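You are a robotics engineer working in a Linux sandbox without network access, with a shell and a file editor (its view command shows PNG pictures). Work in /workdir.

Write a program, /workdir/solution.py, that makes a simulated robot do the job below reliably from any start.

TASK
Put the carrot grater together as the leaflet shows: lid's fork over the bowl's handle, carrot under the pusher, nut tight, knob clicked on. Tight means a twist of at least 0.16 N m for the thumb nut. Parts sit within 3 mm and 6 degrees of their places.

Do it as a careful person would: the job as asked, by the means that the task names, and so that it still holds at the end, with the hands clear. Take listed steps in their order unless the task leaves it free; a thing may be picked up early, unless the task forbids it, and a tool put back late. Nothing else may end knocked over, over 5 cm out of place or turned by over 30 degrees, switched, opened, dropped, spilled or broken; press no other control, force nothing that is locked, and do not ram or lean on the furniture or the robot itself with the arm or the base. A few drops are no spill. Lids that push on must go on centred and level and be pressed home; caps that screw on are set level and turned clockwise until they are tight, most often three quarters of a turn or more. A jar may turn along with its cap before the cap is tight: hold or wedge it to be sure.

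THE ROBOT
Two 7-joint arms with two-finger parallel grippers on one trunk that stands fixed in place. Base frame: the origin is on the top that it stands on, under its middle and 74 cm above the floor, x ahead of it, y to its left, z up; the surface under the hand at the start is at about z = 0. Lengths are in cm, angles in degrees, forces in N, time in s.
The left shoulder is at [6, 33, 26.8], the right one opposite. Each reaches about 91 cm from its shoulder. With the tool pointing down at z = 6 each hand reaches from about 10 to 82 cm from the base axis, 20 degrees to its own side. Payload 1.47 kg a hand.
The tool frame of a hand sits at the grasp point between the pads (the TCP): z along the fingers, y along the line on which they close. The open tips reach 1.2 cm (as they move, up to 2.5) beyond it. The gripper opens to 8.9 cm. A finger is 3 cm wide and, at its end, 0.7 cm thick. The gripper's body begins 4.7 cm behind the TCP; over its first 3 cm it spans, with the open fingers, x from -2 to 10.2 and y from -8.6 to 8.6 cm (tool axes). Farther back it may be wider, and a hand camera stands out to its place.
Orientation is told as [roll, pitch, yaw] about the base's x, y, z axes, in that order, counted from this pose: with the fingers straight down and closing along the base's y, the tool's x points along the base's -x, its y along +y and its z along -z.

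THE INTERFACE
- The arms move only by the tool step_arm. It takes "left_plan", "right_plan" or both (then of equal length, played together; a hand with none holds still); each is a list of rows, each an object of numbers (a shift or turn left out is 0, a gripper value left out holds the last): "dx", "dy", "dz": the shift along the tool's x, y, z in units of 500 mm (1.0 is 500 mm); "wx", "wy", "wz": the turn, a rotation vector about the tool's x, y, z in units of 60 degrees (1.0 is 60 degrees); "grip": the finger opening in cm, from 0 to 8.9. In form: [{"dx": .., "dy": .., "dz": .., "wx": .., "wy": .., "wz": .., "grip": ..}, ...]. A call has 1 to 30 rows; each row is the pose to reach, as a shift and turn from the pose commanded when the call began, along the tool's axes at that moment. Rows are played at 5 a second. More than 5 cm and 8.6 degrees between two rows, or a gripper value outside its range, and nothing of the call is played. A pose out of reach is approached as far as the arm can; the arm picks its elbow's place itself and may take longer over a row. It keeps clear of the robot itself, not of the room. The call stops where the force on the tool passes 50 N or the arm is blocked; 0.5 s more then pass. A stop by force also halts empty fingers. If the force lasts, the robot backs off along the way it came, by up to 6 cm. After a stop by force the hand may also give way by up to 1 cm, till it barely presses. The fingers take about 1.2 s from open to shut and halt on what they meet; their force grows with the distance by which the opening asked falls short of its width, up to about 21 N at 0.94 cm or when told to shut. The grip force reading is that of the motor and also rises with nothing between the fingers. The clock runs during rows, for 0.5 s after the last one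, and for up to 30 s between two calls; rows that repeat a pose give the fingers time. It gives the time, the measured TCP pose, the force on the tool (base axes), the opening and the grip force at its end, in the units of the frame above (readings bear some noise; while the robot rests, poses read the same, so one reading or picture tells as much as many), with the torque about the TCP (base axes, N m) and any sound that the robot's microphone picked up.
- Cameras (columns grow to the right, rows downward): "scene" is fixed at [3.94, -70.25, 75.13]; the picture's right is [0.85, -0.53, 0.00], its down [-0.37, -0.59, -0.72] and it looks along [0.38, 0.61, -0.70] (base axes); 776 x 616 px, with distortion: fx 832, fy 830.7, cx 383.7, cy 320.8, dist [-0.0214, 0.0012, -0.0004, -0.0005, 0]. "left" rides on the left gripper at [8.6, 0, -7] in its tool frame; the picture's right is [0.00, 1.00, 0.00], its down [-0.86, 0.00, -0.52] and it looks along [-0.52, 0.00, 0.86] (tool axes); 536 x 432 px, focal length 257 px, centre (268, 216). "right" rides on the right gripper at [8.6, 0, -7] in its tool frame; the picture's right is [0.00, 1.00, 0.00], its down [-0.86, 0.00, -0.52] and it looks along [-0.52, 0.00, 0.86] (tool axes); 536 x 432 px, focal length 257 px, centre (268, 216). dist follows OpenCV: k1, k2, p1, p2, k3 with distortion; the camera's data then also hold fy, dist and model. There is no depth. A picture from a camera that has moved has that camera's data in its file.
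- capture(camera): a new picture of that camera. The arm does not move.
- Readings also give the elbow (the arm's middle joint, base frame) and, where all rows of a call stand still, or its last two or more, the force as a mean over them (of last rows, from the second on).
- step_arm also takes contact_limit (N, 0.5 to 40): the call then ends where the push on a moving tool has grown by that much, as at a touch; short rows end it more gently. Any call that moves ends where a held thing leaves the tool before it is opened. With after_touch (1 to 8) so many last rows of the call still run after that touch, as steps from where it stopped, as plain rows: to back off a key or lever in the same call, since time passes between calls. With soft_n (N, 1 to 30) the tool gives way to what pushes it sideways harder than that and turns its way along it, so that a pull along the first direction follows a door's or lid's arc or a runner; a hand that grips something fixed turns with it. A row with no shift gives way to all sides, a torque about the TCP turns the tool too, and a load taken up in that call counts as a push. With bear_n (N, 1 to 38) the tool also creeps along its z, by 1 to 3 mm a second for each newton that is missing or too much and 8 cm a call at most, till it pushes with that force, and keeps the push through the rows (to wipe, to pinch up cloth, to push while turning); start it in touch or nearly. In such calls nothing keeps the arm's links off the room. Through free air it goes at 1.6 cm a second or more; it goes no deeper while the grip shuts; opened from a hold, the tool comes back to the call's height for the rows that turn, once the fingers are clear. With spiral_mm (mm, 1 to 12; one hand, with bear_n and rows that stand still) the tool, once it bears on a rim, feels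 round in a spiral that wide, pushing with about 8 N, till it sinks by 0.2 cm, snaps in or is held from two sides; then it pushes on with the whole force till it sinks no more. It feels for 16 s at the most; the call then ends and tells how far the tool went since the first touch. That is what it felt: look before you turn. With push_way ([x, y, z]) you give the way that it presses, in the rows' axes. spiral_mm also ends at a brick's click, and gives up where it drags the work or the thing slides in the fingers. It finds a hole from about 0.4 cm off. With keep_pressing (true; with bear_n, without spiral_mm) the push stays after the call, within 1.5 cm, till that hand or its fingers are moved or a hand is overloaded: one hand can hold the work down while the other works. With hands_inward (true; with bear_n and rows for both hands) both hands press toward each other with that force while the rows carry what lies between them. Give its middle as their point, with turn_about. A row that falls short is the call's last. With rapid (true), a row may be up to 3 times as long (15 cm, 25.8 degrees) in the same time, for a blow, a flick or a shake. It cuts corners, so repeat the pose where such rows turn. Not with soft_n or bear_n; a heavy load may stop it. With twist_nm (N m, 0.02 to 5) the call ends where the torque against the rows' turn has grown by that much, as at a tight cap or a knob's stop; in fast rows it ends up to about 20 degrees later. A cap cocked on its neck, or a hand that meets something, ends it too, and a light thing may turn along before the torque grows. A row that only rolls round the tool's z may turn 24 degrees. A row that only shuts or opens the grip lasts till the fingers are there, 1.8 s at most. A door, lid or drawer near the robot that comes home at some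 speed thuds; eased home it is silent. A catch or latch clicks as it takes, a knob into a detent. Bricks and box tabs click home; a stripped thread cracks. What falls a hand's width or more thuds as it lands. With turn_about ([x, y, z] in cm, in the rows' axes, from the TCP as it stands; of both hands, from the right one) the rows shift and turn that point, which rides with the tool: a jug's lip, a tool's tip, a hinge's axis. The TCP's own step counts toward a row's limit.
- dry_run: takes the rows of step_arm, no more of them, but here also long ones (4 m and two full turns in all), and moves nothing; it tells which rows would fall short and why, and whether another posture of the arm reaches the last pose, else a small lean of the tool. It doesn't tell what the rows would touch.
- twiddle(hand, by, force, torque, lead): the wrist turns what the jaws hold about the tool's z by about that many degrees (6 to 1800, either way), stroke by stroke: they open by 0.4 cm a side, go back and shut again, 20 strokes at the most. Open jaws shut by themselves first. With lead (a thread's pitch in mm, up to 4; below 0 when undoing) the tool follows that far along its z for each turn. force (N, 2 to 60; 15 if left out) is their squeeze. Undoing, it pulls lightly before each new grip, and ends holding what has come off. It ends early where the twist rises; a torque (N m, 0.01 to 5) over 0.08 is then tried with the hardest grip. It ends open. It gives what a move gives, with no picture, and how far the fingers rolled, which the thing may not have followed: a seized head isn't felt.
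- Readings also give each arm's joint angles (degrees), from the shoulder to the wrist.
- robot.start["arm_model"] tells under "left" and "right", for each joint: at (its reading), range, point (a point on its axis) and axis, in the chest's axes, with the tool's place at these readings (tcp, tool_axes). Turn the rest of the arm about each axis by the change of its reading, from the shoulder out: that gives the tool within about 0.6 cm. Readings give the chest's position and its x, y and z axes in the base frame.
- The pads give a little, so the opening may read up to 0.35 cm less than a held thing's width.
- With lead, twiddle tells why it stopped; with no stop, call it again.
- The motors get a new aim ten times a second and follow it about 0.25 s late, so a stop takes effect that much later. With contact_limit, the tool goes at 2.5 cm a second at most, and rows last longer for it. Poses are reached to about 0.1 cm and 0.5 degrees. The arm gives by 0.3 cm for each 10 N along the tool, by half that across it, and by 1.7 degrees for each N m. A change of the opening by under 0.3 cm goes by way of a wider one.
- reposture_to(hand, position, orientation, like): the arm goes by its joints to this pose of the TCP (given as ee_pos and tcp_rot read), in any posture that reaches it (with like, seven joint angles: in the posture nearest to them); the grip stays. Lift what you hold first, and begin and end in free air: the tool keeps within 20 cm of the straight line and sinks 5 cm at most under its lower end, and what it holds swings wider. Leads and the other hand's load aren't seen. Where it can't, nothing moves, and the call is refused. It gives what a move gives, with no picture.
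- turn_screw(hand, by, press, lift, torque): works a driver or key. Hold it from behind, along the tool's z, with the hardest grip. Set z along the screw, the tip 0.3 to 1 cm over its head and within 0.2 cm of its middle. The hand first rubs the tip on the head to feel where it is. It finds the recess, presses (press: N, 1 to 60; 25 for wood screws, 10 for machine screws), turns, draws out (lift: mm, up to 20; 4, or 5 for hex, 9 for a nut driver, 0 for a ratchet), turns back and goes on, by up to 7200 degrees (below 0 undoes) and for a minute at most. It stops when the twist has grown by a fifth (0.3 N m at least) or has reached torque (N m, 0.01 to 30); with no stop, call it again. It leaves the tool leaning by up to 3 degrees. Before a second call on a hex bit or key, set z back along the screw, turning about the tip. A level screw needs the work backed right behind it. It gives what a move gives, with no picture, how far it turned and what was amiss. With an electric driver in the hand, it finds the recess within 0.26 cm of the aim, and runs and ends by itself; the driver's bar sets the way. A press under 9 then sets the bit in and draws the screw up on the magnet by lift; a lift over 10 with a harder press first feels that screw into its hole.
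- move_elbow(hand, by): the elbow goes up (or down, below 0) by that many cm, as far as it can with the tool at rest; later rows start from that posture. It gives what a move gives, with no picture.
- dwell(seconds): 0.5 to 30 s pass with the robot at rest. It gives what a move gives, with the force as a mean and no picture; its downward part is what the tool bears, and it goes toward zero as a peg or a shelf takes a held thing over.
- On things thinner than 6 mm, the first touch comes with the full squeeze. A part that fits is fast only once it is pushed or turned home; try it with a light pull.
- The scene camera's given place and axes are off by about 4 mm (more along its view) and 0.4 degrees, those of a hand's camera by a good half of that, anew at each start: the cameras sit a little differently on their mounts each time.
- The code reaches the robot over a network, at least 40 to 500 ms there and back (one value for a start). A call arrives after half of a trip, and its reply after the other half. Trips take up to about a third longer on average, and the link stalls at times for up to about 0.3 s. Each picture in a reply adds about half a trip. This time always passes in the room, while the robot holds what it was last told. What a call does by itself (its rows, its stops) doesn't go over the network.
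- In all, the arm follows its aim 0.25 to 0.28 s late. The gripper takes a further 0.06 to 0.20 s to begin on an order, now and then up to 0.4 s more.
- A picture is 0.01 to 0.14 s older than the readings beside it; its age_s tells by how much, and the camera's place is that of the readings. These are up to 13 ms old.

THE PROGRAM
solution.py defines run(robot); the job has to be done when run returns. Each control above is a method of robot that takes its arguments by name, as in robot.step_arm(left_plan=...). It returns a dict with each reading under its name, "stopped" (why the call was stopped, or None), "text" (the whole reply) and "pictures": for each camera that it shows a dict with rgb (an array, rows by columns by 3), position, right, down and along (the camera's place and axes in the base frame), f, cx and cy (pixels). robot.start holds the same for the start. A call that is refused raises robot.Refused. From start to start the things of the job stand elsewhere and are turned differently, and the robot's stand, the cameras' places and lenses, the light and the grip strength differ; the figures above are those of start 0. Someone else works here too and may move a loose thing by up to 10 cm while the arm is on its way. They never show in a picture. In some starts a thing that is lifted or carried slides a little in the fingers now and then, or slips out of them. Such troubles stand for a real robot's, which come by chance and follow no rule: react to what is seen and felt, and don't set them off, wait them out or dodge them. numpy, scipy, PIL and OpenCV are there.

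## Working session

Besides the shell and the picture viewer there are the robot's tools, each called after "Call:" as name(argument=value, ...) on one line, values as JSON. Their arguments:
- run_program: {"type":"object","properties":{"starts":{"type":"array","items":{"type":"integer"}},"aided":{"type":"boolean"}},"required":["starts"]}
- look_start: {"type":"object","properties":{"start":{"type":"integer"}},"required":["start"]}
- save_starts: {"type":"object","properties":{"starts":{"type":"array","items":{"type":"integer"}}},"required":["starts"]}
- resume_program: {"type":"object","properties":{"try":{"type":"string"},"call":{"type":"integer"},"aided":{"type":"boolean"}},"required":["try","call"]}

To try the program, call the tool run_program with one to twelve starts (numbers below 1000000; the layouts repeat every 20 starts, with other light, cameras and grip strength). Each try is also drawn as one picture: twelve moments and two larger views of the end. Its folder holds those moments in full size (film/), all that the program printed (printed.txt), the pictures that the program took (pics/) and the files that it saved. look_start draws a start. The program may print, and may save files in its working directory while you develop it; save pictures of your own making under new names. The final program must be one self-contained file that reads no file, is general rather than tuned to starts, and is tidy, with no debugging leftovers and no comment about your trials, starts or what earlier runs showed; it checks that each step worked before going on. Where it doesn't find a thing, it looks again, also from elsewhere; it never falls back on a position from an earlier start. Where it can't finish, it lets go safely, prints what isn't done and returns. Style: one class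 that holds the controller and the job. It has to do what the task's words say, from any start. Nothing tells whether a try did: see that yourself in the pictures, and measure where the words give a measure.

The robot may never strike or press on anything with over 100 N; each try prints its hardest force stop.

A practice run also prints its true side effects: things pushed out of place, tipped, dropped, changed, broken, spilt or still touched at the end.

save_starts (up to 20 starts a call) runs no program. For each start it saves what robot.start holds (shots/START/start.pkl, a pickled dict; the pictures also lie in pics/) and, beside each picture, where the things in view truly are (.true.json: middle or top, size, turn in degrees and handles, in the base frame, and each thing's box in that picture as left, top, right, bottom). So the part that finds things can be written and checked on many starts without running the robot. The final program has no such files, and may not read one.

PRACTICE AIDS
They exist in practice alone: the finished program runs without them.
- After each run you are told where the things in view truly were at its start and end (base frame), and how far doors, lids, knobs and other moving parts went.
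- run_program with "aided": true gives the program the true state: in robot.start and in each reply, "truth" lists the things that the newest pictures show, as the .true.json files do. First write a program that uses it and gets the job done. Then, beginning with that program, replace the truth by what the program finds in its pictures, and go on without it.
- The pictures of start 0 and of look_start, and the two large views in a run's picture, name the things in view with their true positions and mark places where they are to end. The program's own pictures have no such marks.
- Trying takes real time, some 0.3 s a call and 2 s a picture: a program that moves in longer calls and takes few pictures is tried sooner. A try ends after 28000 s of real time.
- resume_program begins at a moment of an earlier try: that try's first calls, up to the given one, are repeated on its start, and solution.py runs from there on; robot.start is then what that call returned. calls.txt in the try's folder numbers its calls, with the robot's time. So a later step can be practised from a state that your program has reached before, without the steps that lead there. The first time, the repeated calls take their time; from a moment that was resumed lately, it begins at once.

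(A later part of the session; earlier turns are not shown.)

```bash
cd /workdir; cat src/e_grasps.py src/d_planning.py
```

```text
# ---------------------------------------------------------------- grasps

# How much room a grasp leaves: off other things, between the open fingers, and for the rest of the hand.
CARE = (Record(margin=.7, spare=2.2, slack=.07, cost=0), Record(margin=.4, spare=2, slack=.025, cost=.2),
        Record(margin=.1, spare=1.2, slack=0, cost=.8))
COST, EASY = attrgetter('cost'), 3


def holds(pinch, toppled):
    """Ways to hold a part with the camera toward its x axis: their cost, and the tool in its frame."""
    end, axis = fingertip(pinch.width), np.arange(pinch.low, pinch.high, .05)[:, None] * UP
    tilts = (35, 45, 55, 70, 90, 110, 125, 135) if toppled else (0, 15, 30, 40, 50)
    for tilt, tip in product(np.unique(np.outer(tilts, (-1, 1))), pinch.tips):
        for past in (.8, .4, 0, -.4) if toppled else (min(abs(tilt) / 40, .75), -.4) if tilt else (0,):
            middle = (-past * np.sign(tilt), 0, tip + 1.5 * abs(np.sin(np.radians(tilt))))
            hold = pose(middle) @ attitude(0, tilt) @ pose(-end * UP)
            across, _, along = apply(inverse(hold), axis).T
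            contact = .05 * ((abs(across) < 1.5) & (along < end - .1) & (along > end - 3.5)).sum()
            look = apply(hold, CAMERA[:3, 3]) - middle
            end_on = abs(look[2]) > .94 * length(look)      # the camera couldn't tell how the part leans
            if contact > .5:
                yield .4 / contact + .02 * pinch.tips.index(tip) + .5 * end_on + .5 * (past < 0), hold


def tip_height(pinch, grip):
    """The height of the fingers' lowest corner over the foot of a held part."""
    end = fingertip(pinch.width)
    return apply(inverse(grip), [(-1.5, 0, end), (1.5, 0, end)])[:, 2].min()


def slant(tools):
    """The cost of a hand that leans, and more so if that puts its camera low."""
    tilt = np.degrees(np.arccos(np.clip(-tools[..., 2, 2], -1, 1)))
    return np.where(tilt < 68, .3 * (tilt / 45) ** 2 + .2 * (tools[..., 2, 0] < -.1), np.inf)


def grasps(kind, pinch, start, goals, ground, others, reluctance, fits):
    """Grasps that take a part from `start` to one of the `goals`, the easiest first.

    The hand may come close to the `ground` but should keep off the `others`.
    `reluctance(hand, tool)` adds to the cost of a grasp.
    `fits(hand, balls, grip, goal)` tells whether there is room for the hand at a goal.
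    """
    def upper_side(place, hold):
        return bearing(place[2, :2]) + 180 * (hold[0, 2] > 0)

    costs, options, done = [], [], set()
    rolls = lying(goals[0]) and kind.period != 360
    for cost, hold in holds(pinch, lean(start) > 45):
        for turn, hand in product([upper_side(start, hold)] if lying(start) else range(0, 360, 15), BASES):
            grasp = pose((pinch.x, 0, 0), (0, 0, turn)) @ hold
            if np.isfinite(slant(start @ grasp)):
                rolled = np.array(goals) @ spin((upper_side(goals[0], hold) - turn) * rolls)
                total = (cost + reluctance(hand, start @ grasp) + strain(hand, start @ grasp)
                         + strain(hand, rolled @ grasp) + slant(rolled @ grasp))
                costs.append([total + care.cost for care in CARE])
                options.append((hand, grasp, rolled))
    costs, itself = np.array(costs), [(kind.form, start)]
    hover = max(apply(start, kind.form.edges[:, 0])[:, 2].max() / 2, 5)
    balls = [[hand_balls(pinch.width + spare, care.slack) for spare in (.5, 1, care.spare)] for care in CARE]
    shut = hand_balls(pinch.width - .6)

    @cache
    def room(option, level):
        (hand, grasp, _), (narrow, _, wide) = options[option], balls[level]
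        tools = [raised(start @ grasp, height) for height in (0, 1, 2.5, hover)]
        return (clearance(hand, tools[0], narrow, ground + itself) > .1
                and clearance(hand, tools, wide, others) > CARE[level].margin
                and clearance(hand, tools, wide, ground + itself) > .1
                and clearance(hand, tools[0], shut, others) > -.12)

    for index in np.argsort(costs, axis=None)[:np.isfinite(costs).sum()]:
        option, level, goal = np.unravel_index(index, costs.shape)
        hand, grasp, rolled = options[option]
        if option not in done and room(option, level) and fits(hand, balls[level][1], inverse(grasp), rolled[goal]):
            done.add(option)
            yield Record(hand=hand, pinch=pinch, opening=pinch.width + CARE[level].spare, grip=inverse(grasp),
                         tool=start @ grasp, hover=raised(start @ grasp, hover), goal=rolled[goal],
                         cost=costs[option, level, goal])


def alike(grasp, other):
    return grasp.hand == other.hand and apart(grasp.tool, other.tool) < 3


def free_places(kind, place, ground, others):
    """For some spots on the board and the table, the roomiest first, the poses in which a part can lie there."""
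    def crowding(spot):
        return length(spot - MIDDLE) / 10 - gap(spot[None], np.array([kind.form.radius + 5]), others)

    middle = apply(place, kind.form.middle)
    spots = sorted(np.array(list(product(range(22, 56, 3), range(-21, 22, 3), middle[2:]))), key=crowding)
    while spots:
        spot, places = spots.pop(0), []
        for turn in range(0, 360, 30):
            turned = pose(spot, (0, 0, turn)) @ pose(-middle) @ place
            heights, balls = ground_under(kind, turned, ground), load_balls(kind.form, turned)
            if np.ptp(heights) < .5 and gap(balls[:, :3], balls[:, 3], others) > 2:
                places.append(raised(turned, heights.max()))
        if places:
            spots = [other for other in spots if length(other - spot) > 7]
            yield places


def shoves(kind, place, ground, others):
    """Ways for shut fingers to push a part along the ground. Those that leave it freest cost least."""
    points, middle = apply(place, kind.form.edges[:, 0]), apply(place, kind.form.middle)
    level, balls = min(points[:, 2].min(), 1), hand_balls(0, .025)
    obstacles = others + (ground[1:] if level < .5 else [])
    for angle in range(0, 360, 15):
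        way, aside = spin(angle)[:3, :2].T
        gaps = [gap(points + distance * way, np.zeros(len(points)), obstacles) for distance in range(7)]
        remoteness = length(middle + 6 * way - MIDDLE)
        if min(gaps) < min(gaps[0] - .15, .5) or remoteness > max(length(middle - MIDDLE), 28):
            continue
        rear = ((middle - points) @ way)[abs((middle - points) @ aside) < 2].max(initial=.6)
        behind = (middle - (rear + 1.4) * way) * (1, 1, 0) + (level + .4) * UP
        for hand, side, tilt, offset in product(BASES, (-90, 90), (-30, -15, 0, 15, 30), (-1, 0, 1)):
            tip = behind + offset * aside + 1.5 * abs(np.sin(np.radians(tilt))) * UP
            start = pose(tip) @ attitude(angle + side, tilt) @ pose(-fingertip(0) * UP)
            hover, end = raised(start, 5), nudged(start, 6.7 * way)
            cost = remoteness / 10 - gaps[-1] / 2 + abs(offset) + slant(start) + strain(hand, start)
            if (np.isfinite(cost) and clearance(hand, line(start, end, 1), balls, ground + others) > .2
                    and clearance(hand, line(hover, start, 1), balls, ground + others + [(kind.form, place)]) > .2):
                yield Record(hand=hand, hover=hover, start=start, end=end, cost=cost)

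# ---------------------------------------------------------------- routes

def polar(hand, tool):
    """A tool pose as its arm sees it: radius, azimuth, height, the wrist's roll and two leans."""
    heading, offset = yaw(tool @ attitude(0)), tool[:3, 3] - BASES[hand]
    return np.r_[length(offset[:2]), bearing(offset), offset[2], wrapped(heading - bearing(offset)),
                 change(pose(), spin(-heading) @ tool @ attitude(0))[3:5]]


def from_polar(hand, values):
    radius, azimuth, height, roll, *leans = values
    return (pose(BASES[hand], (0, 0, azimuth)) @ pose((radius, 0, height), (0, 0, roll))
            @ pose(turn=(*leans, 0)) @ attitude(0))


def swing(hand, start, end, step):
    """Poses round the arm's foot from `start` to `end`, about `step` apart, that begin and end gently."""
    first = polar(hand, start)
    way = polar(hand, end) - first
    distance = length([way[0], way[2], np.radians(way[1]) * max(first[0], first[0] + way[0])])
    turn = abs(way[1] + way[3]) + length(way[4:])
    shares = np.linspace(0, 1, int(max(distance / step, turn / (2.2 + step))) + 2)[1:]
    return [from_polar(hand, first + way * share ** 2 * (3 - 2 * share)) for share in shares]


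def line(start, end, step):
    """Poses along the straight way from `start` to `end`, at most `step` apart."""
    way = change(start, end)
    count = int(max(length(way[:3]) / step, length(way[3:]) / min(2.2 + 2 * step, 8))) + 1
    return [nudged(start, *(way * share).reshape(2, 3)) for share in np.linspace(0, 1, count + 1)[1:]]


def overhead(tool, level):
    """A pose taken up to a level, and on the way out of the shadow of the arms' shoulders."""
    rise = max(level - tool[2, 3], 0)
    away = min(((tool[:3, 3] - base) * (1, 1, 0) for base in BASES.values()), key=length)
    return nudged(tool, rise * UP + away / length(away) * np.clip(19 - length(away), 0, rise))


def arch(hand, start, end, level, reach, step):
    """Poses that go up to a level, across at no more than `reach` from the arm's foot, and down."""
    first, last = overhead(start, level), overhead(end, level)
    drawn_in = [from_polar(hand, np.r_[reach, values[1:]])
                for values in (polar(hand, first), polar(hand, last)) if values[0] > reach]
    stations = [first, *drawn_in, last]
    across = [place for leg in zip(stations, stations[1:]) for place in swing(hand, *leg, step)]
    return line(start, first, step) + across + line(last, end, step)


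def nearest(poses, tool):
    """The pose on a way that a tool has got to."""
    index = min(range(len(poses)), key=lambda i: apart(poses[i], tool))
    around = poses[max(index - 1, 0):index + 2]
    return min((place for pair in zip(around, around[1:]) for place in [pair[0]] + line(*pair, .03)),
               key=lambda place: apart(place, tool))


def descent(start, end, catches):
    """Heights on the way down, close together near the catches and the end."""
    heights = [start]
    while heights[-1] > end:
        careful = any(-.35 < heights[-1] - catch < .75 for catch in (*catches, end + .1))
        heights.append(max(heights[-1] - (.09 if careful else .4), end))
    return heights


def rows(start, poses):
    """The poses as rows of step_arm."""
    steps = [change(pose(), inverse(start) @ place) / (50, 50, 50, 60, 60, 60) for place in poses]
    return [dict(zip(('dx', 'dy', 'dz', 'wx', 'wy', 'wz'), step.tolist())) for step in steps]


def clearance(hand, tools, balls, scene):
    """The least distance between a scene and the balls of a hand, with its wrist, at some poses."""
    tools = np.reshape(tools, (-1, 4, 4))
    centres = tools[:, None, :3, 3] + balls[:, :3] @ tools[:, :3, :3].transpose(0, 2, 1)
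    axis = tools[:, :3, 2]
    wrist = tools[:, :3, 3] - 27 * axis
    inward = BASES[hand] + 50 * UP - wrist
    inward -= axis * (inward * axis).sum(axis=1)[:, None]
    housing = wrist + 7.6 * inward / length(inward)[:, None]
    return gap(np.r_[centres.reshape(-1, 3), housing],
               np.r_[np.tile(balls[:, 3], len(tools)), np.full(len(tools), 5.5)], scene)


def route(hand, start, end, balls, scene, step, lowest):
    """The lowest clear way between two poses. It is empty if there is none."""
    room = min(1.5, clearance(hand, [start, end], balls, scene))
    levels = np.arange(max(min(start[2, 3], end[2, 3]), lowest), 50, 2.5)
    far = max(polar(hand, start)[0], polar(hand, end)[0])
    ways = product(levels, [retreat for retreat in (0, 10, 20, 30) if retreat == 0 or far - retreat > 25])
    for margin, (level, retreat) in product((room - .2, room - .7), sorted(ways, key=sum)):
        if clearance(hand, arch(hand, start, end, level, far - retreat + 1, 1.5), balls, scene) > margin:
            return arch(hand, start, end, level, far - retreat + 1, step)
    return []


def strain(hand, tools):
    """How awkward poses are for an arm: about 1 when they are hard, and endless out of reach."""
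    def beyond(excess, scale):
        return (np.maximum(excess, 0) / scale) ** 2

    offset = tools[..., :3, 3] - BASES[hand]
    wrist = offset - 27 * (tools[..., :3, 2] + UP)
    near, far = length(wrist[..., :2]), length(wrist)
    slope = np.radians(np.interp(far, (30, 45, 70), (72, 62, 30))) - np.arctan2(wrist[..., 2], near)
    slope = np.minimum(slope, np.radians(70))
    forearm = wrist * (1, 1, 0) * (np.cos(slope) / near)[..., None] - np.sin(slope)[..., None] * UP
    forearm = np.einsum('...i,...ij->...j', forearm, tools[..., :3, :3])
    roll, bend = bearing(forearm), np.degrees(np.arccos(np.clip(forearm[..., 2], -1, 1)))
    crowding = length((tools[..., :3, 3] + BASES[hand] * (-1, 1, 0))[..., :2])
    cost = ((roll / 150) ** 4 + beyond(30 - bend, 20) + beyond(bend - 100, 40) + beyond(27 - far, 8)
            + beyond(far - 45, 22) + beyond(32 - crowding, 12))
    wound = (abs(roll) > 165) | (abs(wrapped(yaw(tools @ attitude(0)) - bearing(offset))) > 160)
    return np.where(wound | (abs(bearing(offset)) > 110) | (far > 70) | (far < 18) | (near < 12), np.inf, cost)


def viewpoint(spot, distance, heading, tilt):
    """The tool pose whose camera looks straight at `spot`."""
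    return pose(spot) @ attitude(heading, tilt) @ pose(-CAMERA[:3, 3] - distance * CAMERA[:3, 2])
```

```bash
cd /workdir; sed -n 1,400p src/f_job.py
```

```text
# ---------------------------------------------------------------- the job

STEPS = ('spindle', 'disc', 'lid', 'carrot', 'pusher', 'crank', 'nut', 'knob')
LOOKOUTS = {  # the spot on the table, and the heading and tilt of the hand
    'right': (((42, -5), 20, -31), ((18, -10), 30, -10), ((45, -35), 0, -31), ((20, -42), -20, 0)),
    'left': (((48, 35), 0, -31), ((50, 8), -40, -31), ((22, 8), -30, -10), ((22, 35), 0, 0))}
PARKED = {hand: from_polar(hand, (32, 50 * np.sign(base[1]), 32, 0, 0, 0)) for hand, base in BASES.items()}

# A part that keeps catching is tried with these shifts (toward the camera, aside) and steps of turn.
TRIALS = ((0, 0, 0), (0, 0, 0), (-.12, 0, 0), (0, 0, 1), (.12, 0, 0), (0, 0, -1), (0, .12, 0), (0, -.12, 0),
          (-.24, 0, 0), (0, 0, 2), (.24, 0, 0), (0, 0, -2), (-.12, .12, 1), (.12, -.12, -1), (-.12, -.12, -1),
          (.12, .12, 1))

TIGHT = .16
THREAD = .55


class GraterJob:
    """Drives the robot and does the job. A step that fails raises RuntimeError and is tried again."""

    def __init__(self, robot):
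        self.robot, self.readings = robot, robot.start
        self.aim = {hand: self.tool(hand) for hand in BASES}
        self.mount = dict.fromkeys(BASES, CAMERA)
        self.calibrated = set()
        self.tint = {}
        self.parked = set()
        self.ground = [(TOP, pose((40, 0, 2), (0, 0, -90)))]
        self.room = list(FIXTURES)
        self.places = {}            # the pose of each part that is known and not in a hand
        self.clues = {}             # where a lost part last was
        self.built = ['bowl']
        self.touched = False        # whether the grater was worked on since it was last looked over
        self.load = None            # the part in a hand
        self.grasp = None           # the latest plan
        self.spoilt = []            # plans that went wrong
        self.refused = []           # plans that the arm could not follow

    # ------------------------------------------------------------ what is known

    def tool(self, hand):
        turn = Rotation.from_euler('xyz', self.readings[hand + '_tcp_rot'], degrees=True)
        return pose(self.readings[hand + '_ee_pos'], turn.as_rotvec(degrees=True)) @ attitude(180)

    def opening(self, hand):
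        return self.readings[hand + '_grip_width']

    def carries(self, hand):
        return self.load is not None and self.load.hand == hand

    def things(self, names):
        return [(PARTS[name].form, self.places[name]) for name in names if name in self.places]

    def scene(self, without=None):
        return self.ground + self.room + self.things(name for name in self.places if name != without)

    def seat(self, name, height=0, mate=None):
        """A part's place, or one `height` over it, as set by the part that it meets."""
        mate = mate or PARTS[name].catches[-1][1]
        return self.places[mate] @ inverse(PARTS[mate].seat) @ PARTS[name].seat @ pose(height * UP)

    def base(self):
        """The part that best shows where the grater stands."""
        return 'lid' if 'lid' in self.built else 'bowl'

    def shift(self, names, motion):
        self.places.update({name: motion @ self.places[name] for name in names if name in self.places})

    def lose(self, name, place):
        self.places.pop(name, None)
        self.clues[name] = place[:3, 3] * (1, 1, 0)

    # ------------------------------------------------------------ moving

    def play(self, hand, poses, **options):
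        """Moves a hand through the poses. Tells whether it got to the last one."""
        poses = list(poses) + [poses[-1]]
        self.parked.discard(hand)
        for first in range(0, len(poses), 30):
            chunk, start = poses[first:first + 30], self.aim[hand]
            self.readings = self.robot.step_arm(**{hand + '_plan': rows(start, chunk)}, **options)
            tool = self.tool(hand)
            aim = nearest([start] + chunk, tool) if self.readings['stopped'] else chunk[-1]
            error = change(aim, tool)
            short = length(error[:3]) > .8 or length(error[3:]) > 3
            self.aim[hand] = tool if short else nudged(aim, *(.15 * error).reshape(2, 3))
            self.check_load()
            if short or self.readings['stopped']:
                return False
        return True

    def check_load(self):
        load = self.load
        if load:
            load.clicked |= 'snap' in self.readings['text']
            if self.opening(load.hand) < load.pinch.width - .55:
                self.load = None
                self.lose(load.name, self.tool(load.hand) @ load.grip)
                self.rise(load.hand)
                raise RuntimeError(f'the {load.name} slipped out of the fingers')

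    def move(self, hand, goal, step, **options):
        return self.play(hand, line(self.aim[hand], goal, step), **options)

    def lift(self, hand, height):
        self.move(hand, raised(self.aim[hand], height), .8 if self.carries(hand) else 2)

    def rise(self, hand, room=1):
        """Opens an empty hand a little and takes it straight up, clear of the grater."""
        self.set_grip(hand, min(self.opening(hand) + room, WIDE))
        self.lift(hand, max(22 - self.aim[hand][2, 3], 5))

    def set_grip(self, hand, opening):
        if abs(opening - self.opening(hand)) > .3:
            self.readings = self.robot.step_arm(**{hand + '_plan': [{'grip': float(opening)}]})

    def empty_way(self, hand, goal, opening, step):
        lowest = 21 if length((goal - self.aim[hand])[:3, 3]) > 5 else 0
        return route(hand, self.aim[hand], goal, hand_balls(opening), self.scene(), step, lowest)

    def loaded_way(self, load, start, goal, step):
        balls = np.r_[hand_balls(load.pinch.width), load_balls(load.kind.form, load.grip)]
        return route(load.hand, start, goal, balls, self.scene(load.name), step, 0)

    def travel(self, hand, goal, alone=True):
        """Takes a hand to a pose by a clear way. A load is carried low and slowly."""
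        if alone:
            self.make_room(hand)
        for _ in range(3):
            if self.carries(hand):
                poses = self.loaded_way(self.load, self.aim[hand], goal, 1)
            else:
                poses = self.empty_way(hand, goal, self.opening(hand), 3)
            arrived = poses and self.play(hand, poses)
            if not arrived or self.readings[hand + '_elbow'][2] < 48:
                self.readings = self.robot.move_elbow(hand=hand, by=20)
            if arrived:
                return
        raise RuntimeError(f'the {hand} hand found no way')

    def reaches(self, hand, *legs):
        """Whether the arm can follow some ways, one after the other."""
        poses = [place for leg in legs for place in leg]
        plan = rows(self.aim[hand], poses[::-(len(poses) // 31 + 1)][::-1])
        with suppress(self.robot.Refused):
            return all(legs) and f'{hand} hand would fall short' not in self.robot.dry_run(**{hand + '_plan': plan})
        return False

    def park(self, hand):
        if hand not in self.parked:
            self.travel(hand, PARKED[hand], alone=False)
            self.readings = self.robot.move_elbow(hand=hand, by=20)
            self.parked.add(hand)

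    def make_room(self, hand):
        self.park('left' if hand == 'right' else 'right')

    def unwind(self, hand):
        """Rolls the wrist away from the nearer end of its range."""
        roll = self.readings[hand + '_joint angles'][6] * self.robot.start['arm_model'][hand]['axis'][6][2]
        self.move(hand, nudged(self.aim[hand], turn=(0, 0, -roll / 3)), 3)

    # ------------------------------------------------------------ looking

    def snapshot(self, hand):
        picture, tool = self.robot.capture(camera=hand)['pictures'][hand], self.tool(hand)
        return Record(hand=hand, rgb=np.float32(picture['rgb']), tool=tool, opening=self.opening(hand),
                      focal=picture['f'], centre=np.array([picture['cx'], picture['cy']]) - .5)

    def effort(self, hand, tool):
        """How hard it is for an empty hand to look from a pose. It is endless if the hand can't."""
        return strain(hand, tool) if clearance(hand, tool, hand_balls(WIDE), self.scene()) > 1 else np.inf

    def snapshots(self, hand, tools):
        """Pictures from those of the poses that an empty hand can get to."""
        shots = []
        for tool in tools:
            if np.isfinite(self.effort(hand, tool)):
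                with suppress(RuntimeError):
                    self.travel(hand, tool)
                    self.set_grip(hand, WIDE)
                    shots.append(self.snapshot(hand))
        return shots

    def circle(self, spot):
        """Pictures of a spot from three sides. An awkward spot is seen from nearer the middle of the table."""
        tours = []
        for hand, aim in product(self.tint, np.linspace(spot, MIDDLE, 8)):
            tools = [viewpoint(aim, 34, bearing(aim - BASES[hand]) + roll, -15) for roll in (-70, 0, 70)]
            effort = sum(min(self.effort(hand, tool), 4) for tool in tools)
            tours.append((effort + (length(aim - spot) / 8) ** 2 + (hand in self.parked), hand, tools))
        return self.snapshots(*min(tours, key=lambda tour: tour[0])[1:])

    def views(self, shots, scene):
        """Snapshots made ready for fitting, with the things that could hide something in them."""
        views = [altered(shot, eye=shot.tool @ self.mount[shot.hand], scene=[], depth=np.inf, known=NOTHING,
                         doubt=1e-6 if shot.hand in self.calibrated else .3) for shot in shots]
        return [staged(tinted(view, self.tint[view.hand]), [(fingers(view.opening), view.tool)] + scene)
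                for view in views]

    def lookouts(self, hand, turn=0):
        return [viewpoint((*spot, 0), 37, heading + turn, tilt) for spot, heading, tilt in LOOKOUTS[hand]]

    def survey(self):
        """Finds the bowl, the room about it and the loose parts, and calibrates both cameras."""
        self.unwind('left')
        self.park('left')
        self.unwind('right')
        self.places, self.calibrated, shots = {}, set(), []
        for hand in LOOKOUTS:
            own = self.snapshots(hand, self.lookouts(hand))
            if not own:
                raise RuntimeError(f'the {hand} hand could not look round')
            self.tint[hand] = table_tint(own)
            if not ('bowl' in self.places or self.locate('bowl', self.views(own, self.scene())) or self.search('bowl')):
                raise RuntimeError('the bowl was not found')
            self.calibrate(hand, own)
            shots += own
        self.furnish(shots)
        views = self.views(shots, self.scene())
        for name in ('lid', 'disc', 'spindle', 'crank', 'pusher', 'carrot', 'knob', 'nut'):
            if self.locate(name, views):
                views = [staged(view, self.things([name])) for view in views]
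        for name in STEPS:
            if name not in self.places:
                self.search(name)

    def calibrate(self, hand, shots):
        """Finds how a camera sits on its hand, from views of the bowl from all round."""
        bowl = self.places['bowl']
        rim = apply(bowl, 4.8 * UP)
        tools = [viewpoint(rim, 18, bearing(rim - BASES[hand]) + roll, tilt)
                 for roll, tilt in ((-100, -10), (-30, -31), (30, 10), (100, -10))]
        shots = shots + self.snapshots(hand, [raised(tool, 20 - tool[2, 3]) for tool in tools])
        kind, views = PARTS['bowl'], [screened(view, STEEL) for view in self.views(shots, self.ground)]
        result = best(fit(kind.form, guess, views, (1, 1, .02, .001, .001, 5), 14)
                      for guess in twins(kind, upright(raised(bowl, 1 - bowl[2, 3])), views))
        if result.support < .5:
            raise RuntimeError(f'the {hand} camera could not be calibrated')
        self.mount[hand], self.places['bowl'] = self.mount[hand] @ result.remount, result.pose
        self.ground = [(TOP, result.pose), (BOARD, result.pose)]
        self.calibrated.add(hand)

    def furnish(self, shots):
        """Adds what stands behind the board to the room."""
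        board = self.ground[-1][1]
        views = best_views(LEAFLET, board @ LEAFLET_PLACE, self.views(shots, []), 3)
        leaflet = best(fit(LEAFLET, board @ pose((aside, 0, 0)) @ LEAFLET_PLACE, views, (1, 2, .3, .1, .5, 2), 14)
                       for aside in range(-8, 9, 2))
        self.room = FIXTURES + [(PEG, board), (WALL, board), (LEAFLET_BULK, leaflet.pose)]

    def locate(self, name, views, fallen=False):
        bowl = self.places['bowl'] if fallen and name == 'spindle' else None
        result = views and find(PARTS[name], views, fallen, bowl)
        if not result or result.score < .7:
            return False
        self.places[name] = result.pose
        return True

    def search(self, name):
        """Looks for a part where it last was, and then from all over the table."""
        def found(shots):
            return self.locate(name, self.views(shots, self.scene()), name != 'bowl')

        if name in self.clues and found(self.circle(self.clues[name])):
            return True
        for turn, hand in product((0, 40, -40), self.tint):
            for tool in self.lookouts(hand, turn):
                if found(self.snapshots(hand, [tool])):
                    self.lose(name, self.places[name])
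                    if found(self.circle(self.clues[name])):
                        return True
        return False

    def spot(self, name, hand):
        """Looks at a loose part from where the hand is."""
        kind, place = PARTS[name], self.places[name]
        result = settle(kind, place, self.views([self.snapshot(hand)], self.scene(name)))
        if result.score < .7 and result.expected > 50:
            self.lose(name, place)
            raise RuntimeError(f'the {name} is not where it was')
        mistaken = name == 'nut' and result.pose[:3, 2] @ place[:3, 2] < -.5       # its two faces look alike
        self.places[name] = upended(kind, result.pose) if mistaken else result.pose

    def confirm(self, name, hand):
        """Looks whether a part is still there, now that the fingers are about it."""
        views = self.views([self.snapshot(hand)], self.scene(name))
        result = fit(PARTS[name].form, self.places[name], views, (.15, .15, .05, .3, .3, 1))
        if result.support < .3 and result.expected > 50:
            self.lose(name, self.places[name])
            raise RuntimeError(f'the {name} is not between the fingers')
        self.places[name] = result.pose

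    def refit(self, name, shots, hiding=()):
        """Fits a built-in part again. Tells whether the pictures leave no doubt that it is there."""
        kind, place = PARTS[name], self.places[name]
        views = self.views(shots, self.things(set(self.places) - {name}) + list(hiding))
        result = fit(kind.form, place, views, PLAY[name])
        if len(shots) > 1:
            guesses = twins(kind, place, views) if name == 'spindle' else [place]
            result = best([result] + [fit(kind.form, guess, views, PLAY[name], 14) for guess in guesses])
        if result.support > .4 and result.expected > 20:
            motion = upright(result.pose) @ inverse(upright(place))
            self.shift(self.built if name == self.base() else (), raised(motion, -motion[2, 3]))
            self.places[name] = result.pose
        return result.support > (.35 if len(shots) > 1 else .22) or result.expected < 60

    def watch_load(self, mate=None, odds=1.4):
        """Looks how the load sits in the fingers, and where the part is that it has to meet."""
        load, shot = self.load, self.snapshot(self.load.hand)
        result = fit_held(load.kind.form, load.pinch, load.grip, self.views([shot], self.things(self.built)), odds)
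        if result.support < .33:
            raise RuntimeError(f'the {load.name} does not look right in the fingers')
        load.grip = result.pose
        # The load counts as a little wider, so that its outline is not taken for that of the mate.
        hiding = [(load.kind.form, shot.tool @ nudged(load.grip, .4 * (CAMERA @ spin(angle))[:3, 0]))
                  for angle in range(0, 360, 90)]
        if mate and not self.refit(mate, [shot], hiding):
            raise RuntimeError(f'the {mate} is not where it was')

    def look_over(self):
        """Looks at the grater from several sides and fits its parts again. Returns the snapshots."""
        hand = min(BASES, key=lambda hand: hand in self.parked)
        for _ in range(2):
            bowl = self.places['bowl']
            tools = [bowl @ pose(22 * UP) @ attitude(heading) for heading in (30, 105, 180)]
            tools = min(tools, tools[::-1], key=lambda order: apart(order[0], self.aim[hand]))
            shots = self.snapshots(hand, tools)
            if shots and self.refit(self.base(), shots):
                for name in self.built:
                    if name in PLAY and name != self.base():
                        self.places[name][:2, 3] = self.places[self.base()][:2, 3]
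                        self.refit(name, shots)
                return shots
            self.find_grater()
        raise RuntimeError('the grater could not be made out')

    def find_grater(self):
        """Searches for the bowl after it has been pushed aside. What is built into it goes along."""
        before = {name: self.places.pop(name) for name in self.built}
        self.lose('bowl', before['bowl'])
        motion = upright(self.places['bowl']) @ inverse(before['bowl']) if self.search('bowl') else pose()
        self.places.update(before)
        self.shift(self.built, raised(motion, -motion[2, 3]))

    def height_over_seat(self, name, shots, heights):
        """Looks for a part at some heights over its seat. Returns its height, or infinity if it is amiss."""
        kind, seat = PARTS[name], self.seat(name)
        views = [screened(view, kind.sign[0]) for view in self.views(shots, self.things(set(self.built) - {name}))]
        start = pose(seat[:3, 3], (0, 0, yaw(self.places.get(name, seat))))
        result = best(fit(kind.form, guess, views, (.1, .1, .1, 1, 1, 3))
                      for height in heights for guess in twins(kind, raised(start, height), views))
        if result.support < (.18 if name == 'carrot' else .42):     # the carrot is deep in the chute's shade
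            self.lose(name, seat)
            return np.inf
        self.places[name] = result.pose
        offset = result.pose[:3, 3] - seat[:3, 3]
        return offset[2] if length(offset[:2]) < .45 and lean(result.pose) < 7 else np.inf

    def sits(self, name):
        """Looks the grater over, and tells whether a part sits in its place."""
        shots, self.touched = self.look_over(), False
        if name in self.places and length((self.places[name] - self.seat(name))[:2, 3]) > 2:
            return False
        height = self.height_over_seat(name, shots, [0] + [catch for catch, _ in PARTS[name].catches])
        if name == 'nut' and height < -.2:      # only upside down does it slide past the thread
            self.places[name] = upended(PARTS[name], self.places[name])
            return False
        return height < .35

    # ------------------------------------------------------------ picking a part up

    def goals(self, name):
        """The poses in which a part can go onto its seat."""
        kind = PARTS[name]
        turns = np.arange(0, 360, 15)
        if kind.key:
            turns = yaw(self.places[kind.key[0]]) + np.arange(0, 360, kind.key[1])
        if kind.period == 360:
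            turns = [min(turns, key=lambda turn: abs(wrapped(turn - yaw(self.places['bowl']))))]
        return [pose(self.seat(name)[:3, 3], (0, 0, turn)) for turn in turns]

    def drop(self, name, grip):
        """How far over its seat a part has to be let go, since the fingers can't enter the chute."""
        height, mate = PARTS[name].catches[0]
        return max(height + .3 - tip_height(PARTS[name].pinches[0], grip), 0) if mate == 'lid' else 0

    def stops(self, name, grip, goal):
        """Poses of the hand on a part's way down to its seat."""
        heights = np.linspace(PARTS[name].catches[0][0] + 1.5, self.drop(name, grip), 6)
        ends = [pose(goal[:3, 3], (0, 0, yaw(self.places['bowl'])))] if name == 'crank' else []
        return [place @ inverse(grip) for place in [raised(goal, height) for height in heights] + ends]

    def options(self, name, start, pinch, rests=()):
        """Grasps that take a part from `start` to its seat, or else to one of some `rests`."""
        def reluctance(hand, tool):
            repeats = sum(alike(old, Record(hand=hand, tool=tool)) for old in self.spoilt)
            way = apart(raised(self.aim[hand], tool[2, 3] - self.aim[hand][2, 3]), tool)
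            return way / 150 - .6 * (way < 2) + .5 * repeats
```

```bash
cd /workdir; sed -n 400,762p src/f_job.py
```

```text
            return way / 150 - .6 * (way < 2) + .5 * repeats

        def stops(grip, goal):
            if rests:
                return [raised(goal, height) @ inverse(grip) for height in (4, 0)]
            return self.stops(name, grip, goal)

        def fits(hand, balls, grip, goal):
            return clearance(hand, stops(grip, goal), balls, scene) > .1

        kind, scene = PARTS[name], self.scene(name)
        for grasp in grasps(kind, pinch, start, rests or self.goals(name), self.ground,
                            scene[len(self.ground):], reluctance, fits):
            grasp = altered(grasp, name=name, kind=kind, stops=stops(grasp.grip, grasp.goal), detour=bool(rests))
            if not any(alike(old, grasp) and apart(old.stops[-1], grasp.stops[-1]) < 1 for old in self.refused):
                yield grasp

    def hardship(self, name, start):
        """The cost of the easiest grasp that takes a part from `start` to its seat."""
        return next(map(COST, self.options(name, start, PARTS[name].pinches[0])), np.inf)

    def detours(self, name):
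        """Grasps that take a part to a free place, from where it is easier to put in."""
        kind, start, others = PARTS[name], self.places[name], self.scene(name)[len(self.ground):]
        rest = tilted(kind, start, kind.leans[rest_angle(kind, start)])
        limit, awkward = max(self.hardship(name, start) - .3, EASY), []
        for places in islice(free_places(kind, rest, self.ground, others), 8):
            onward = [self.hardship(name, rested(kind, place, self.ground)) for place in places]
            rests = [place for place, cost in zip(places, onward) if cost < min(min(onward) + .3, limit)]
            options = [self.options(name, start, pinch, rests) for pinch in kind.pinches if rests]
            for grasp in islice(merge(*options, key=COST), 8):
                if max(grasp.cost, min(onward)) < EASY:
                    yield grasp
                else:
                    awkward.append(grasp)
        yield from sorted(awkward, key=COST)[:16]

    def plan(self, name):
        """Chooses the easiest grasp that takes a part to its seat, if need be by a detour."""
        first, later = tee(islice(self.options(name, self.places[name], PARTS[name].pinches[0]), 25))
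        for grasp in chain(takewhile(lambda grasp: grasp.cost < EASY, first), self.detours(name), later):
            hand, stops = grasp.hand, grasp.stops
            self.make_room(hand)
            if self.reaches(hand, self.empty_way(hand, grasp.hover, grasp.opening, 30), [grasp.tool],
                            self.loaded_way(grasp, grasp.hover, stops[0], 30), stops[-2:]):
                self.grasp = grasp
                return grasp
            self.refused.append(grasp)
        self.refused = []
        self.shove(name)
        self.lose(name, self.places[name])
        raise RuntimeError(f'no grasp takes the {name} to its place')

    def shove(self, name):
        """Pushes a part gently out of a tight spot, if there is room for that."""
        ways = shoves(PARTS[name], self.places[name], self.ground, self.scene(name)[len(self.ground):])
        for way in sorted(ways, key=COST)[:12]:
            self.make_room(way.hand)
            if self.reaches(way.hand, self.empty_way(way.hand, way.hover, 0, 30), [way.start, way.end]):
                self.set_grip(way.hand, 0)
                self.travel(way.hand, way.hover)
                if self.move(way.hand, way.start, .45, contact_limit=4):
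                    self.move(way.hand, way.end, .4, contact_limit=4)
                self.rise(way.hand, 0)
                return

    def approach(self, name):
        """Brings the open fingers over a part, and plans the grasp anew from what the hand sees there."""
        grasp = self.plan(name)
        for _ in range(4):
            hand = grasp.hand
            self.set_grip(hand, grasp.opening)
            self.travel(hand, grasp.hover)
            self.spot(name, hand)
            grasp = self.plan(name)
            if grasp.hand == hand and apart(self.aim[hand], grasp.hover) < 3:
                self.set_grip(hand, grasp.opening)
                self.move(hand, grasp.hover, 1.5)
                return grasp
        raise RuntimeError(f'the hand did not settle over the {name}')

    def pick(self, name):
        if name not in self.places and not self.search(name):
            raise LookupError(f'the {name} is nowhere to be seen')
        grasp = self.approach(name)
        hand, pinch = grasp.hand, grasp.pinch
        try:
            if not self.move(hand, grasp.tool, .45, contact_limit=5):
                raise RuntimeError(f'the fingers met something on the way to the {name}')
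            self.confirm(name, hand)
            grip = inverse(self.tool(hand)) @ self.places[name]
            if length((pad_frame(pinch, grip) - pad_frame(pinch, grasp.grip))[:3, 3]) > .55:
                raise RuntimeError(f'the {name} is not well between the fingers')
            self.set_grip(hand, 0)
            if abs(self.opening(hand) - pinch.width) > .4:
                raise RuntimeError(f'the fingers did not close on the {name}')
        except RuntimeError:
            self.set_grip(hand, grasp.opening)
            self.move(hand, grasp.hover, 1.5)
            raise
        del self.places[name]
        back = grasp.stops[-1] if grasp.detour else grasp.tool
        self.load = altered(grasp, grip=squeezed(pinch, grip), back=back, rest=back @ grip,
                            bias=np.zeros(3), clicked=False)
        self.move(hand, grasp.hover, .6)
        self.watch_load()

    # ------------------------------------------------------------ putting a part in

    def load_offset(self):
        """Where the load is from its seat."""
        return (self.tool(self.load.hand) @ self.load.grip - self.seat(self.load.name))[:3, 3]

    def load_goal(self, height):
        """The load's pose at a height over its seat, turned so that the hand is about as planned."""
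        load = self.load
        mate = next((mate for catch, mate in load.kind.catches if catch < height + .45), None)
        turn = yaw(load.stops[0] @ load.grip)
        if load.kind.key:
            turn += wrapped(yaw(self.places[load.kind.key[0]]) - turn, load.kind.key[1])
        return pose(self.seat(load.name, height, mate)[:3, 3], (0, 0, turn))

    def lower(self, height, end, shift, turn):
        """Lowers the load from a height, a little shifted and turned, till it touches something."""
        load = self.load
        shift = load.bias + spin(yaw(self.aim[load.hand] @ attitude(0)))[:3, :2] @ shift
        tools = [nudged(self.load_goal(level), shift, turn * UP) @ inverse(load.grip)
                 for level in descent(height, end, [catch for catch, _ in load.kind.catches])]
        stops = self.stops(load.name, load.grip, self.load_goal(0))
        if clearance(load.hand, stops, hand_balls(self.opening(load.hand)), self.scene()) < -.3:
            raise RuntimeError(f'the {load.name} has shifted too far in the fingers')
        if self.move(load.hand, tools[0], .5, contact_limit=6):
            self.play(load.hand, tools, contact_limit=4 if load.name == 'pusher' else 2.5)

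    def wiggle(self):
        """Bears lightly on the spindle while the load circles and twists, so that the squares can meet."""
        hand, start = self.load.hand, self.aim[self.load.hand]
        hub, height = (start @ self.load.grip)[:3, 3], self.tool(hand)[2, 3]
        poses = [nudged(about(hub, 12 * np.sin(2 * np.pi * phase) * UP) @ start,
                        .15 * np.sqrt(abs(np.sin(np.pi * phase))) * spin(5 * 360 * phase)[:3, 0])
                 for phase in np.arange(1, 31) / 30]
        self.readings = self.robot.step_arm(**{hand + '_plan': rows(start, poses)}, bear_n=2.5,
                                            push_way=(-UP @ start[:3, :3]).tolist())
        self.aim[hand] = self.tool(hand) if self.readings['stopped'] else raised(start, self.tool(hand)[2, 3] - height)
        self.check_load()

    def ease(self):
        """Lifts the load off a catch. If it is still pushed aside then, it is off centre and gives way."""
        load = self.load
        self.lift(load.hand, .45)
        self.readings = self.robot.dwell(seconds=1)
        self.check_load()
        push = np.multiply(self.readings[load.hand + '_wrist_force'], (1, 1, 0))
        if length(push) > 1.2:
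            load.bias += .13 * push / length(push)

    def insert(self):
        """Takes the load onto its seat. Where it catches, it is wiggled, or lifted and tried again."""
        load, self.touched = self.load, True
        catches, offset = load.kind.catches, self.load_offset()
        catch, height, misses = catches[0], min(offset[2], catches[0][0] + 1.5), 0
        squared = load.kind.key == ('spindle', 90)
        if length(offset[:2]) > .6:
            height = catch[0] + 1.5
            self.travel(load.hand, self.load_goal(height) @ inverse(load.grip))
        for _ in TRIALS:
            self.watch_load(catch[1], 1.4 if misses < 5 else 1.09)
            *shift, turn = TRIALS[misses]
            turn *= 20 if squared else 1.5
            end = self.drop(load.name, load.grip)
            self.lower(height, end if end > .1 else -.25, shift, turn)
            height = self.load_offset()[2]
            if height < end + (.9 if load.name == 'knob' else .3):
                return
            met = min(catches, key=lambda other: abs(other[0] - height))
            catch, misses = met, misses + 1 if met == catch else 1
            if squared:
                self.wiggle()
            if self.load_offset()[2] < min(height, catch[0]) - .3:
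                misses = 0
            elif height > catches[0][0] - .3:
                self.lift(load.hand, 1.5)       # far enough to see the tip that it rested on
            else:
                self.ease()
            height = self.load_offset()[2]
        raise RuntimeError(f'the {load.name} did not go in')

    def press_home(self):
        """Pushes the knob down till it clicks."""
        load = self.load
        for limit in (3, 3, 2):
            if not load.clicked:
                depth = max(self.load_offset()[2], 0) + .3
                self.move(load.hand, raised(self.aim[load.hand], -depth), .06, contact_limit=limit)
        if not load.clicked and self.load_offset()[2] > .15:
            raise RuntimeError('the knob did not click on')

    def let_go(self):
        """Leaves the load where it is. One that belongs to the crank is first swung over the handle."""
        load, self.load = self.load, None
        self.places[load.name] = self.tool(load.hand) @ load.grip
        if load.name in ('crank', 'knob') and length((self.places[load.name] - self.seat(load.name))[:3, 3]) < .6:
            self.swing_crank(load.hand, [load.name])
        self.rise(load.hand)

    def set_down(self):
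        """Takes the load clear of the grater and sets it down, if it can at its place of rest."""
        load, offset = self.load, self.load_offset()
        if length(offset[:2]) < 1.5:
            self.lift(load.hand, max(load.kind.catches[0][0] + 1.5 - offset[2], 0))
        tool = load.rest @ inverse(load.grip)
        if clearance(load.hand, tool, hand_balls(load.opening), self.scene()) < 0:
            tool = load.back
        with suppress(RuntimeError):
            self.travel(load.hand, raised(tool, 4))
        if self.load:
            depth = -ground_under(load.kind, self.aim[load.hand] @ load.grip, self.ground).max()
            self.play(load.hand, [raised(self.aim[load.hand], height - depth) for height in descent(depth, -1.2, [0])],
                      contact_limit=2.5)
            self.let_go()
            self.places[load.name] = rested(load.kind, self.places[load.name], self.ground)

    def install(self, name):
        """Puts a part in its place, after setting right what an earlier attempt has left."""
        if self.load:
            self.set_down()
        if not (self.touched and self.sits(name)):
            self.pick(name)
            if self.load.detour:
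                self.set_down()
                self.pick(name)
            if self.load.detour:
                raise RuntimeError(f'the {name} is still hard to reach')
            self.insert()
            if name == 'knob':
                self.press_home()
            self.let_go()
            if not self.sits(name):
                raise RuntimeError(f'the {name} does not sit in its place')
        self.built.append(name)

    # ------------------------------------------------------------ the crank and the nut

    def crank_error(self):
        return wrapped(yaw(self.places['crank']) - yaw(self.places['bowl']))

    def swing_crank(self, hand, riders=()):
        """Takes the crank round, with the hand that is on it, till it points along the bowl's handle."""
        error = self.crank_error()
        motions = [about(self.places['crank'][:3, 3], -angle * UP)
                   for angle in np.linspace(0, error, int(abs(error) / 3) + 2)]
        self.play(hand, [motion @ self.aim[hand] for motion in motions], contact_limit=6)
        self.shift({'spindle', 'disc', 'crank', *riders}, motions[-1])

    def cage(self, width):
        """Sets the right hand's fingers loosely about the crank's end, which is so wide, and swings it."""
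        crank, opening = upright(self.places['crank']), width + 1.4
        self.make_room('right')
        self.set_grip('right', opening)
        for tilt in (60, 52, 68):
            tool = crank @ pose((5.3, 0, .5)) @ attitude(0, tilt) @ pose(-2.2 * UP)
            outside = nudged(tool, 4 * crank[:3, 0])
            if self.reaches('right', self.empty_way('right', outside, opening, 30), [tool]):
                self.travel('right', outside)
                if self.move('right', tool, .4, contact_limit=4):
                    self.set_grip('right', width + .4)
                    self.swing_crank('right', ['knob'] if 'knob' in self.built else [])
                    return
                self.move('right', outside, 1)
        raise RuntimeError('the crank could not be held')

    def uncage(self):
        self.set_grip('right', self.opening('right') + 1)
        self.move('right', nudged(self.aim['right'], 4 * self.places['crank'][:3, 0]), 1)

    def screw(self):
        """Turns the nut down with the left hand, a few lobes to a stroke, till it holds against the twist."""
        def turned(angle):
            return nudged(start, -angle / 3000 * UP, -angle * UP)

        axis = self.seat('nut')[:3, 3]
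        heading = min(yaw(self.places['bowl']) + 180, bearing(axis - BASES['left']) + 140)
        start = pose(axis + (fingertip(2.5) - .1) * UP) @ attitude(heading)
        self.set_grip('left', 4)
        self.travel('left', raised(start, 4), alone=False)
        if not self.move('left', start, .4, contact_limit=5):
            raise RuntimeError('the fingers did not get round the nut')
        idle, twists = [], []
        for _ in range(26):
            idle.append(self.readings['left_torque'][2])
            self.set_grip('left', 0)
            if abs(self.opening('left') - 2.5) > .4:
                raise RuntimeError('the fingers did not close on the nut')
            for angle in (0, 45, 90):
                self.play('left', [turned(angle + step) for step in (5, 15, 30, 45)])
                twists.append(self.readings['left_torque'][2] - np.mean(idle))
                if twists[-1] > TIGHT + .07 or sum(twist > TIGHT + .02 for twist in twists) > 3:
                    return
            self.set_grip('left', 3.6)
            self.play('left', [turned(angle) for angle in (130, *range(120, -1, -15))])
        raise RuntimeError('the nut did not get tight')

    def tighten(self):
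        """Screws the nut down while the right hand keeps the crank from turning."""
        if self.touched:
            self.look_over()
        self.touched = True
        self.cage(1.34)
        try:
            self.screw()
        finally:
            self.rise('left', 1.5)
            self.park('left')
            self.uncage()
        if self.height_over_seat('nut', self.look_over(), (0, -THREAD)) > -THREAD / 2:
            raise RuntimeError('the nut is not down on the crank')
        self.touched = False

    def point_crank(self):
        """Makes sure that the crank ends over the handle."""
        if abs(self.crank_error()) > 2:
            try:
                self.cage(2.36)
                self.uncage()
            finally:
                self.look_over()
            if abs(self.crank_error()) > 3:
                raise RuntimeError('the crank does not point along the handle')

    # ------------------------------------------------------------ the whole job

    def withdraw(self):
        if self.load:
            self.set_down()
        for hand in BASES:
            self.park(hand)

    def persist(self, action, attempts):
        """Tries an action till it works. Tells whether it did."""
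        for _ in range(attempts):
            try:
                action()
                return True
            except (RuntimeError, ValueError, self.robot.Refused) as trouble:
                print(f'Trouble: {trouble}.')
                self.spoilt += [self.grasp] if self.grasp else []
            except LookupError as loss:
                print(f'Trouble: {loss}.')
                break
        return False

    def run(self):
        steps = [(f'put the {name} in', partial(self.install, name), 12) for name in STEPS]
        steps = [('find the parts', self.survey, 3), *steps[:-1], ('tighten the nut', self.tighten, 3),
                 steps[-1], ('point the crank along the handle', self.point_crank, 3)]
        while steps and self.persist(*steps[0][1:]):
            del steps[0]
        undone = [task for task, _, _ in steps] + ([] if self.persist(self.withdraw, 3) else ['take the hands away'])
        print('Not done: ' + ', '.join(undone) + '.' if undone else 'The grater is put together.')


def run(robot):
    GraterJob(robot).run()
```

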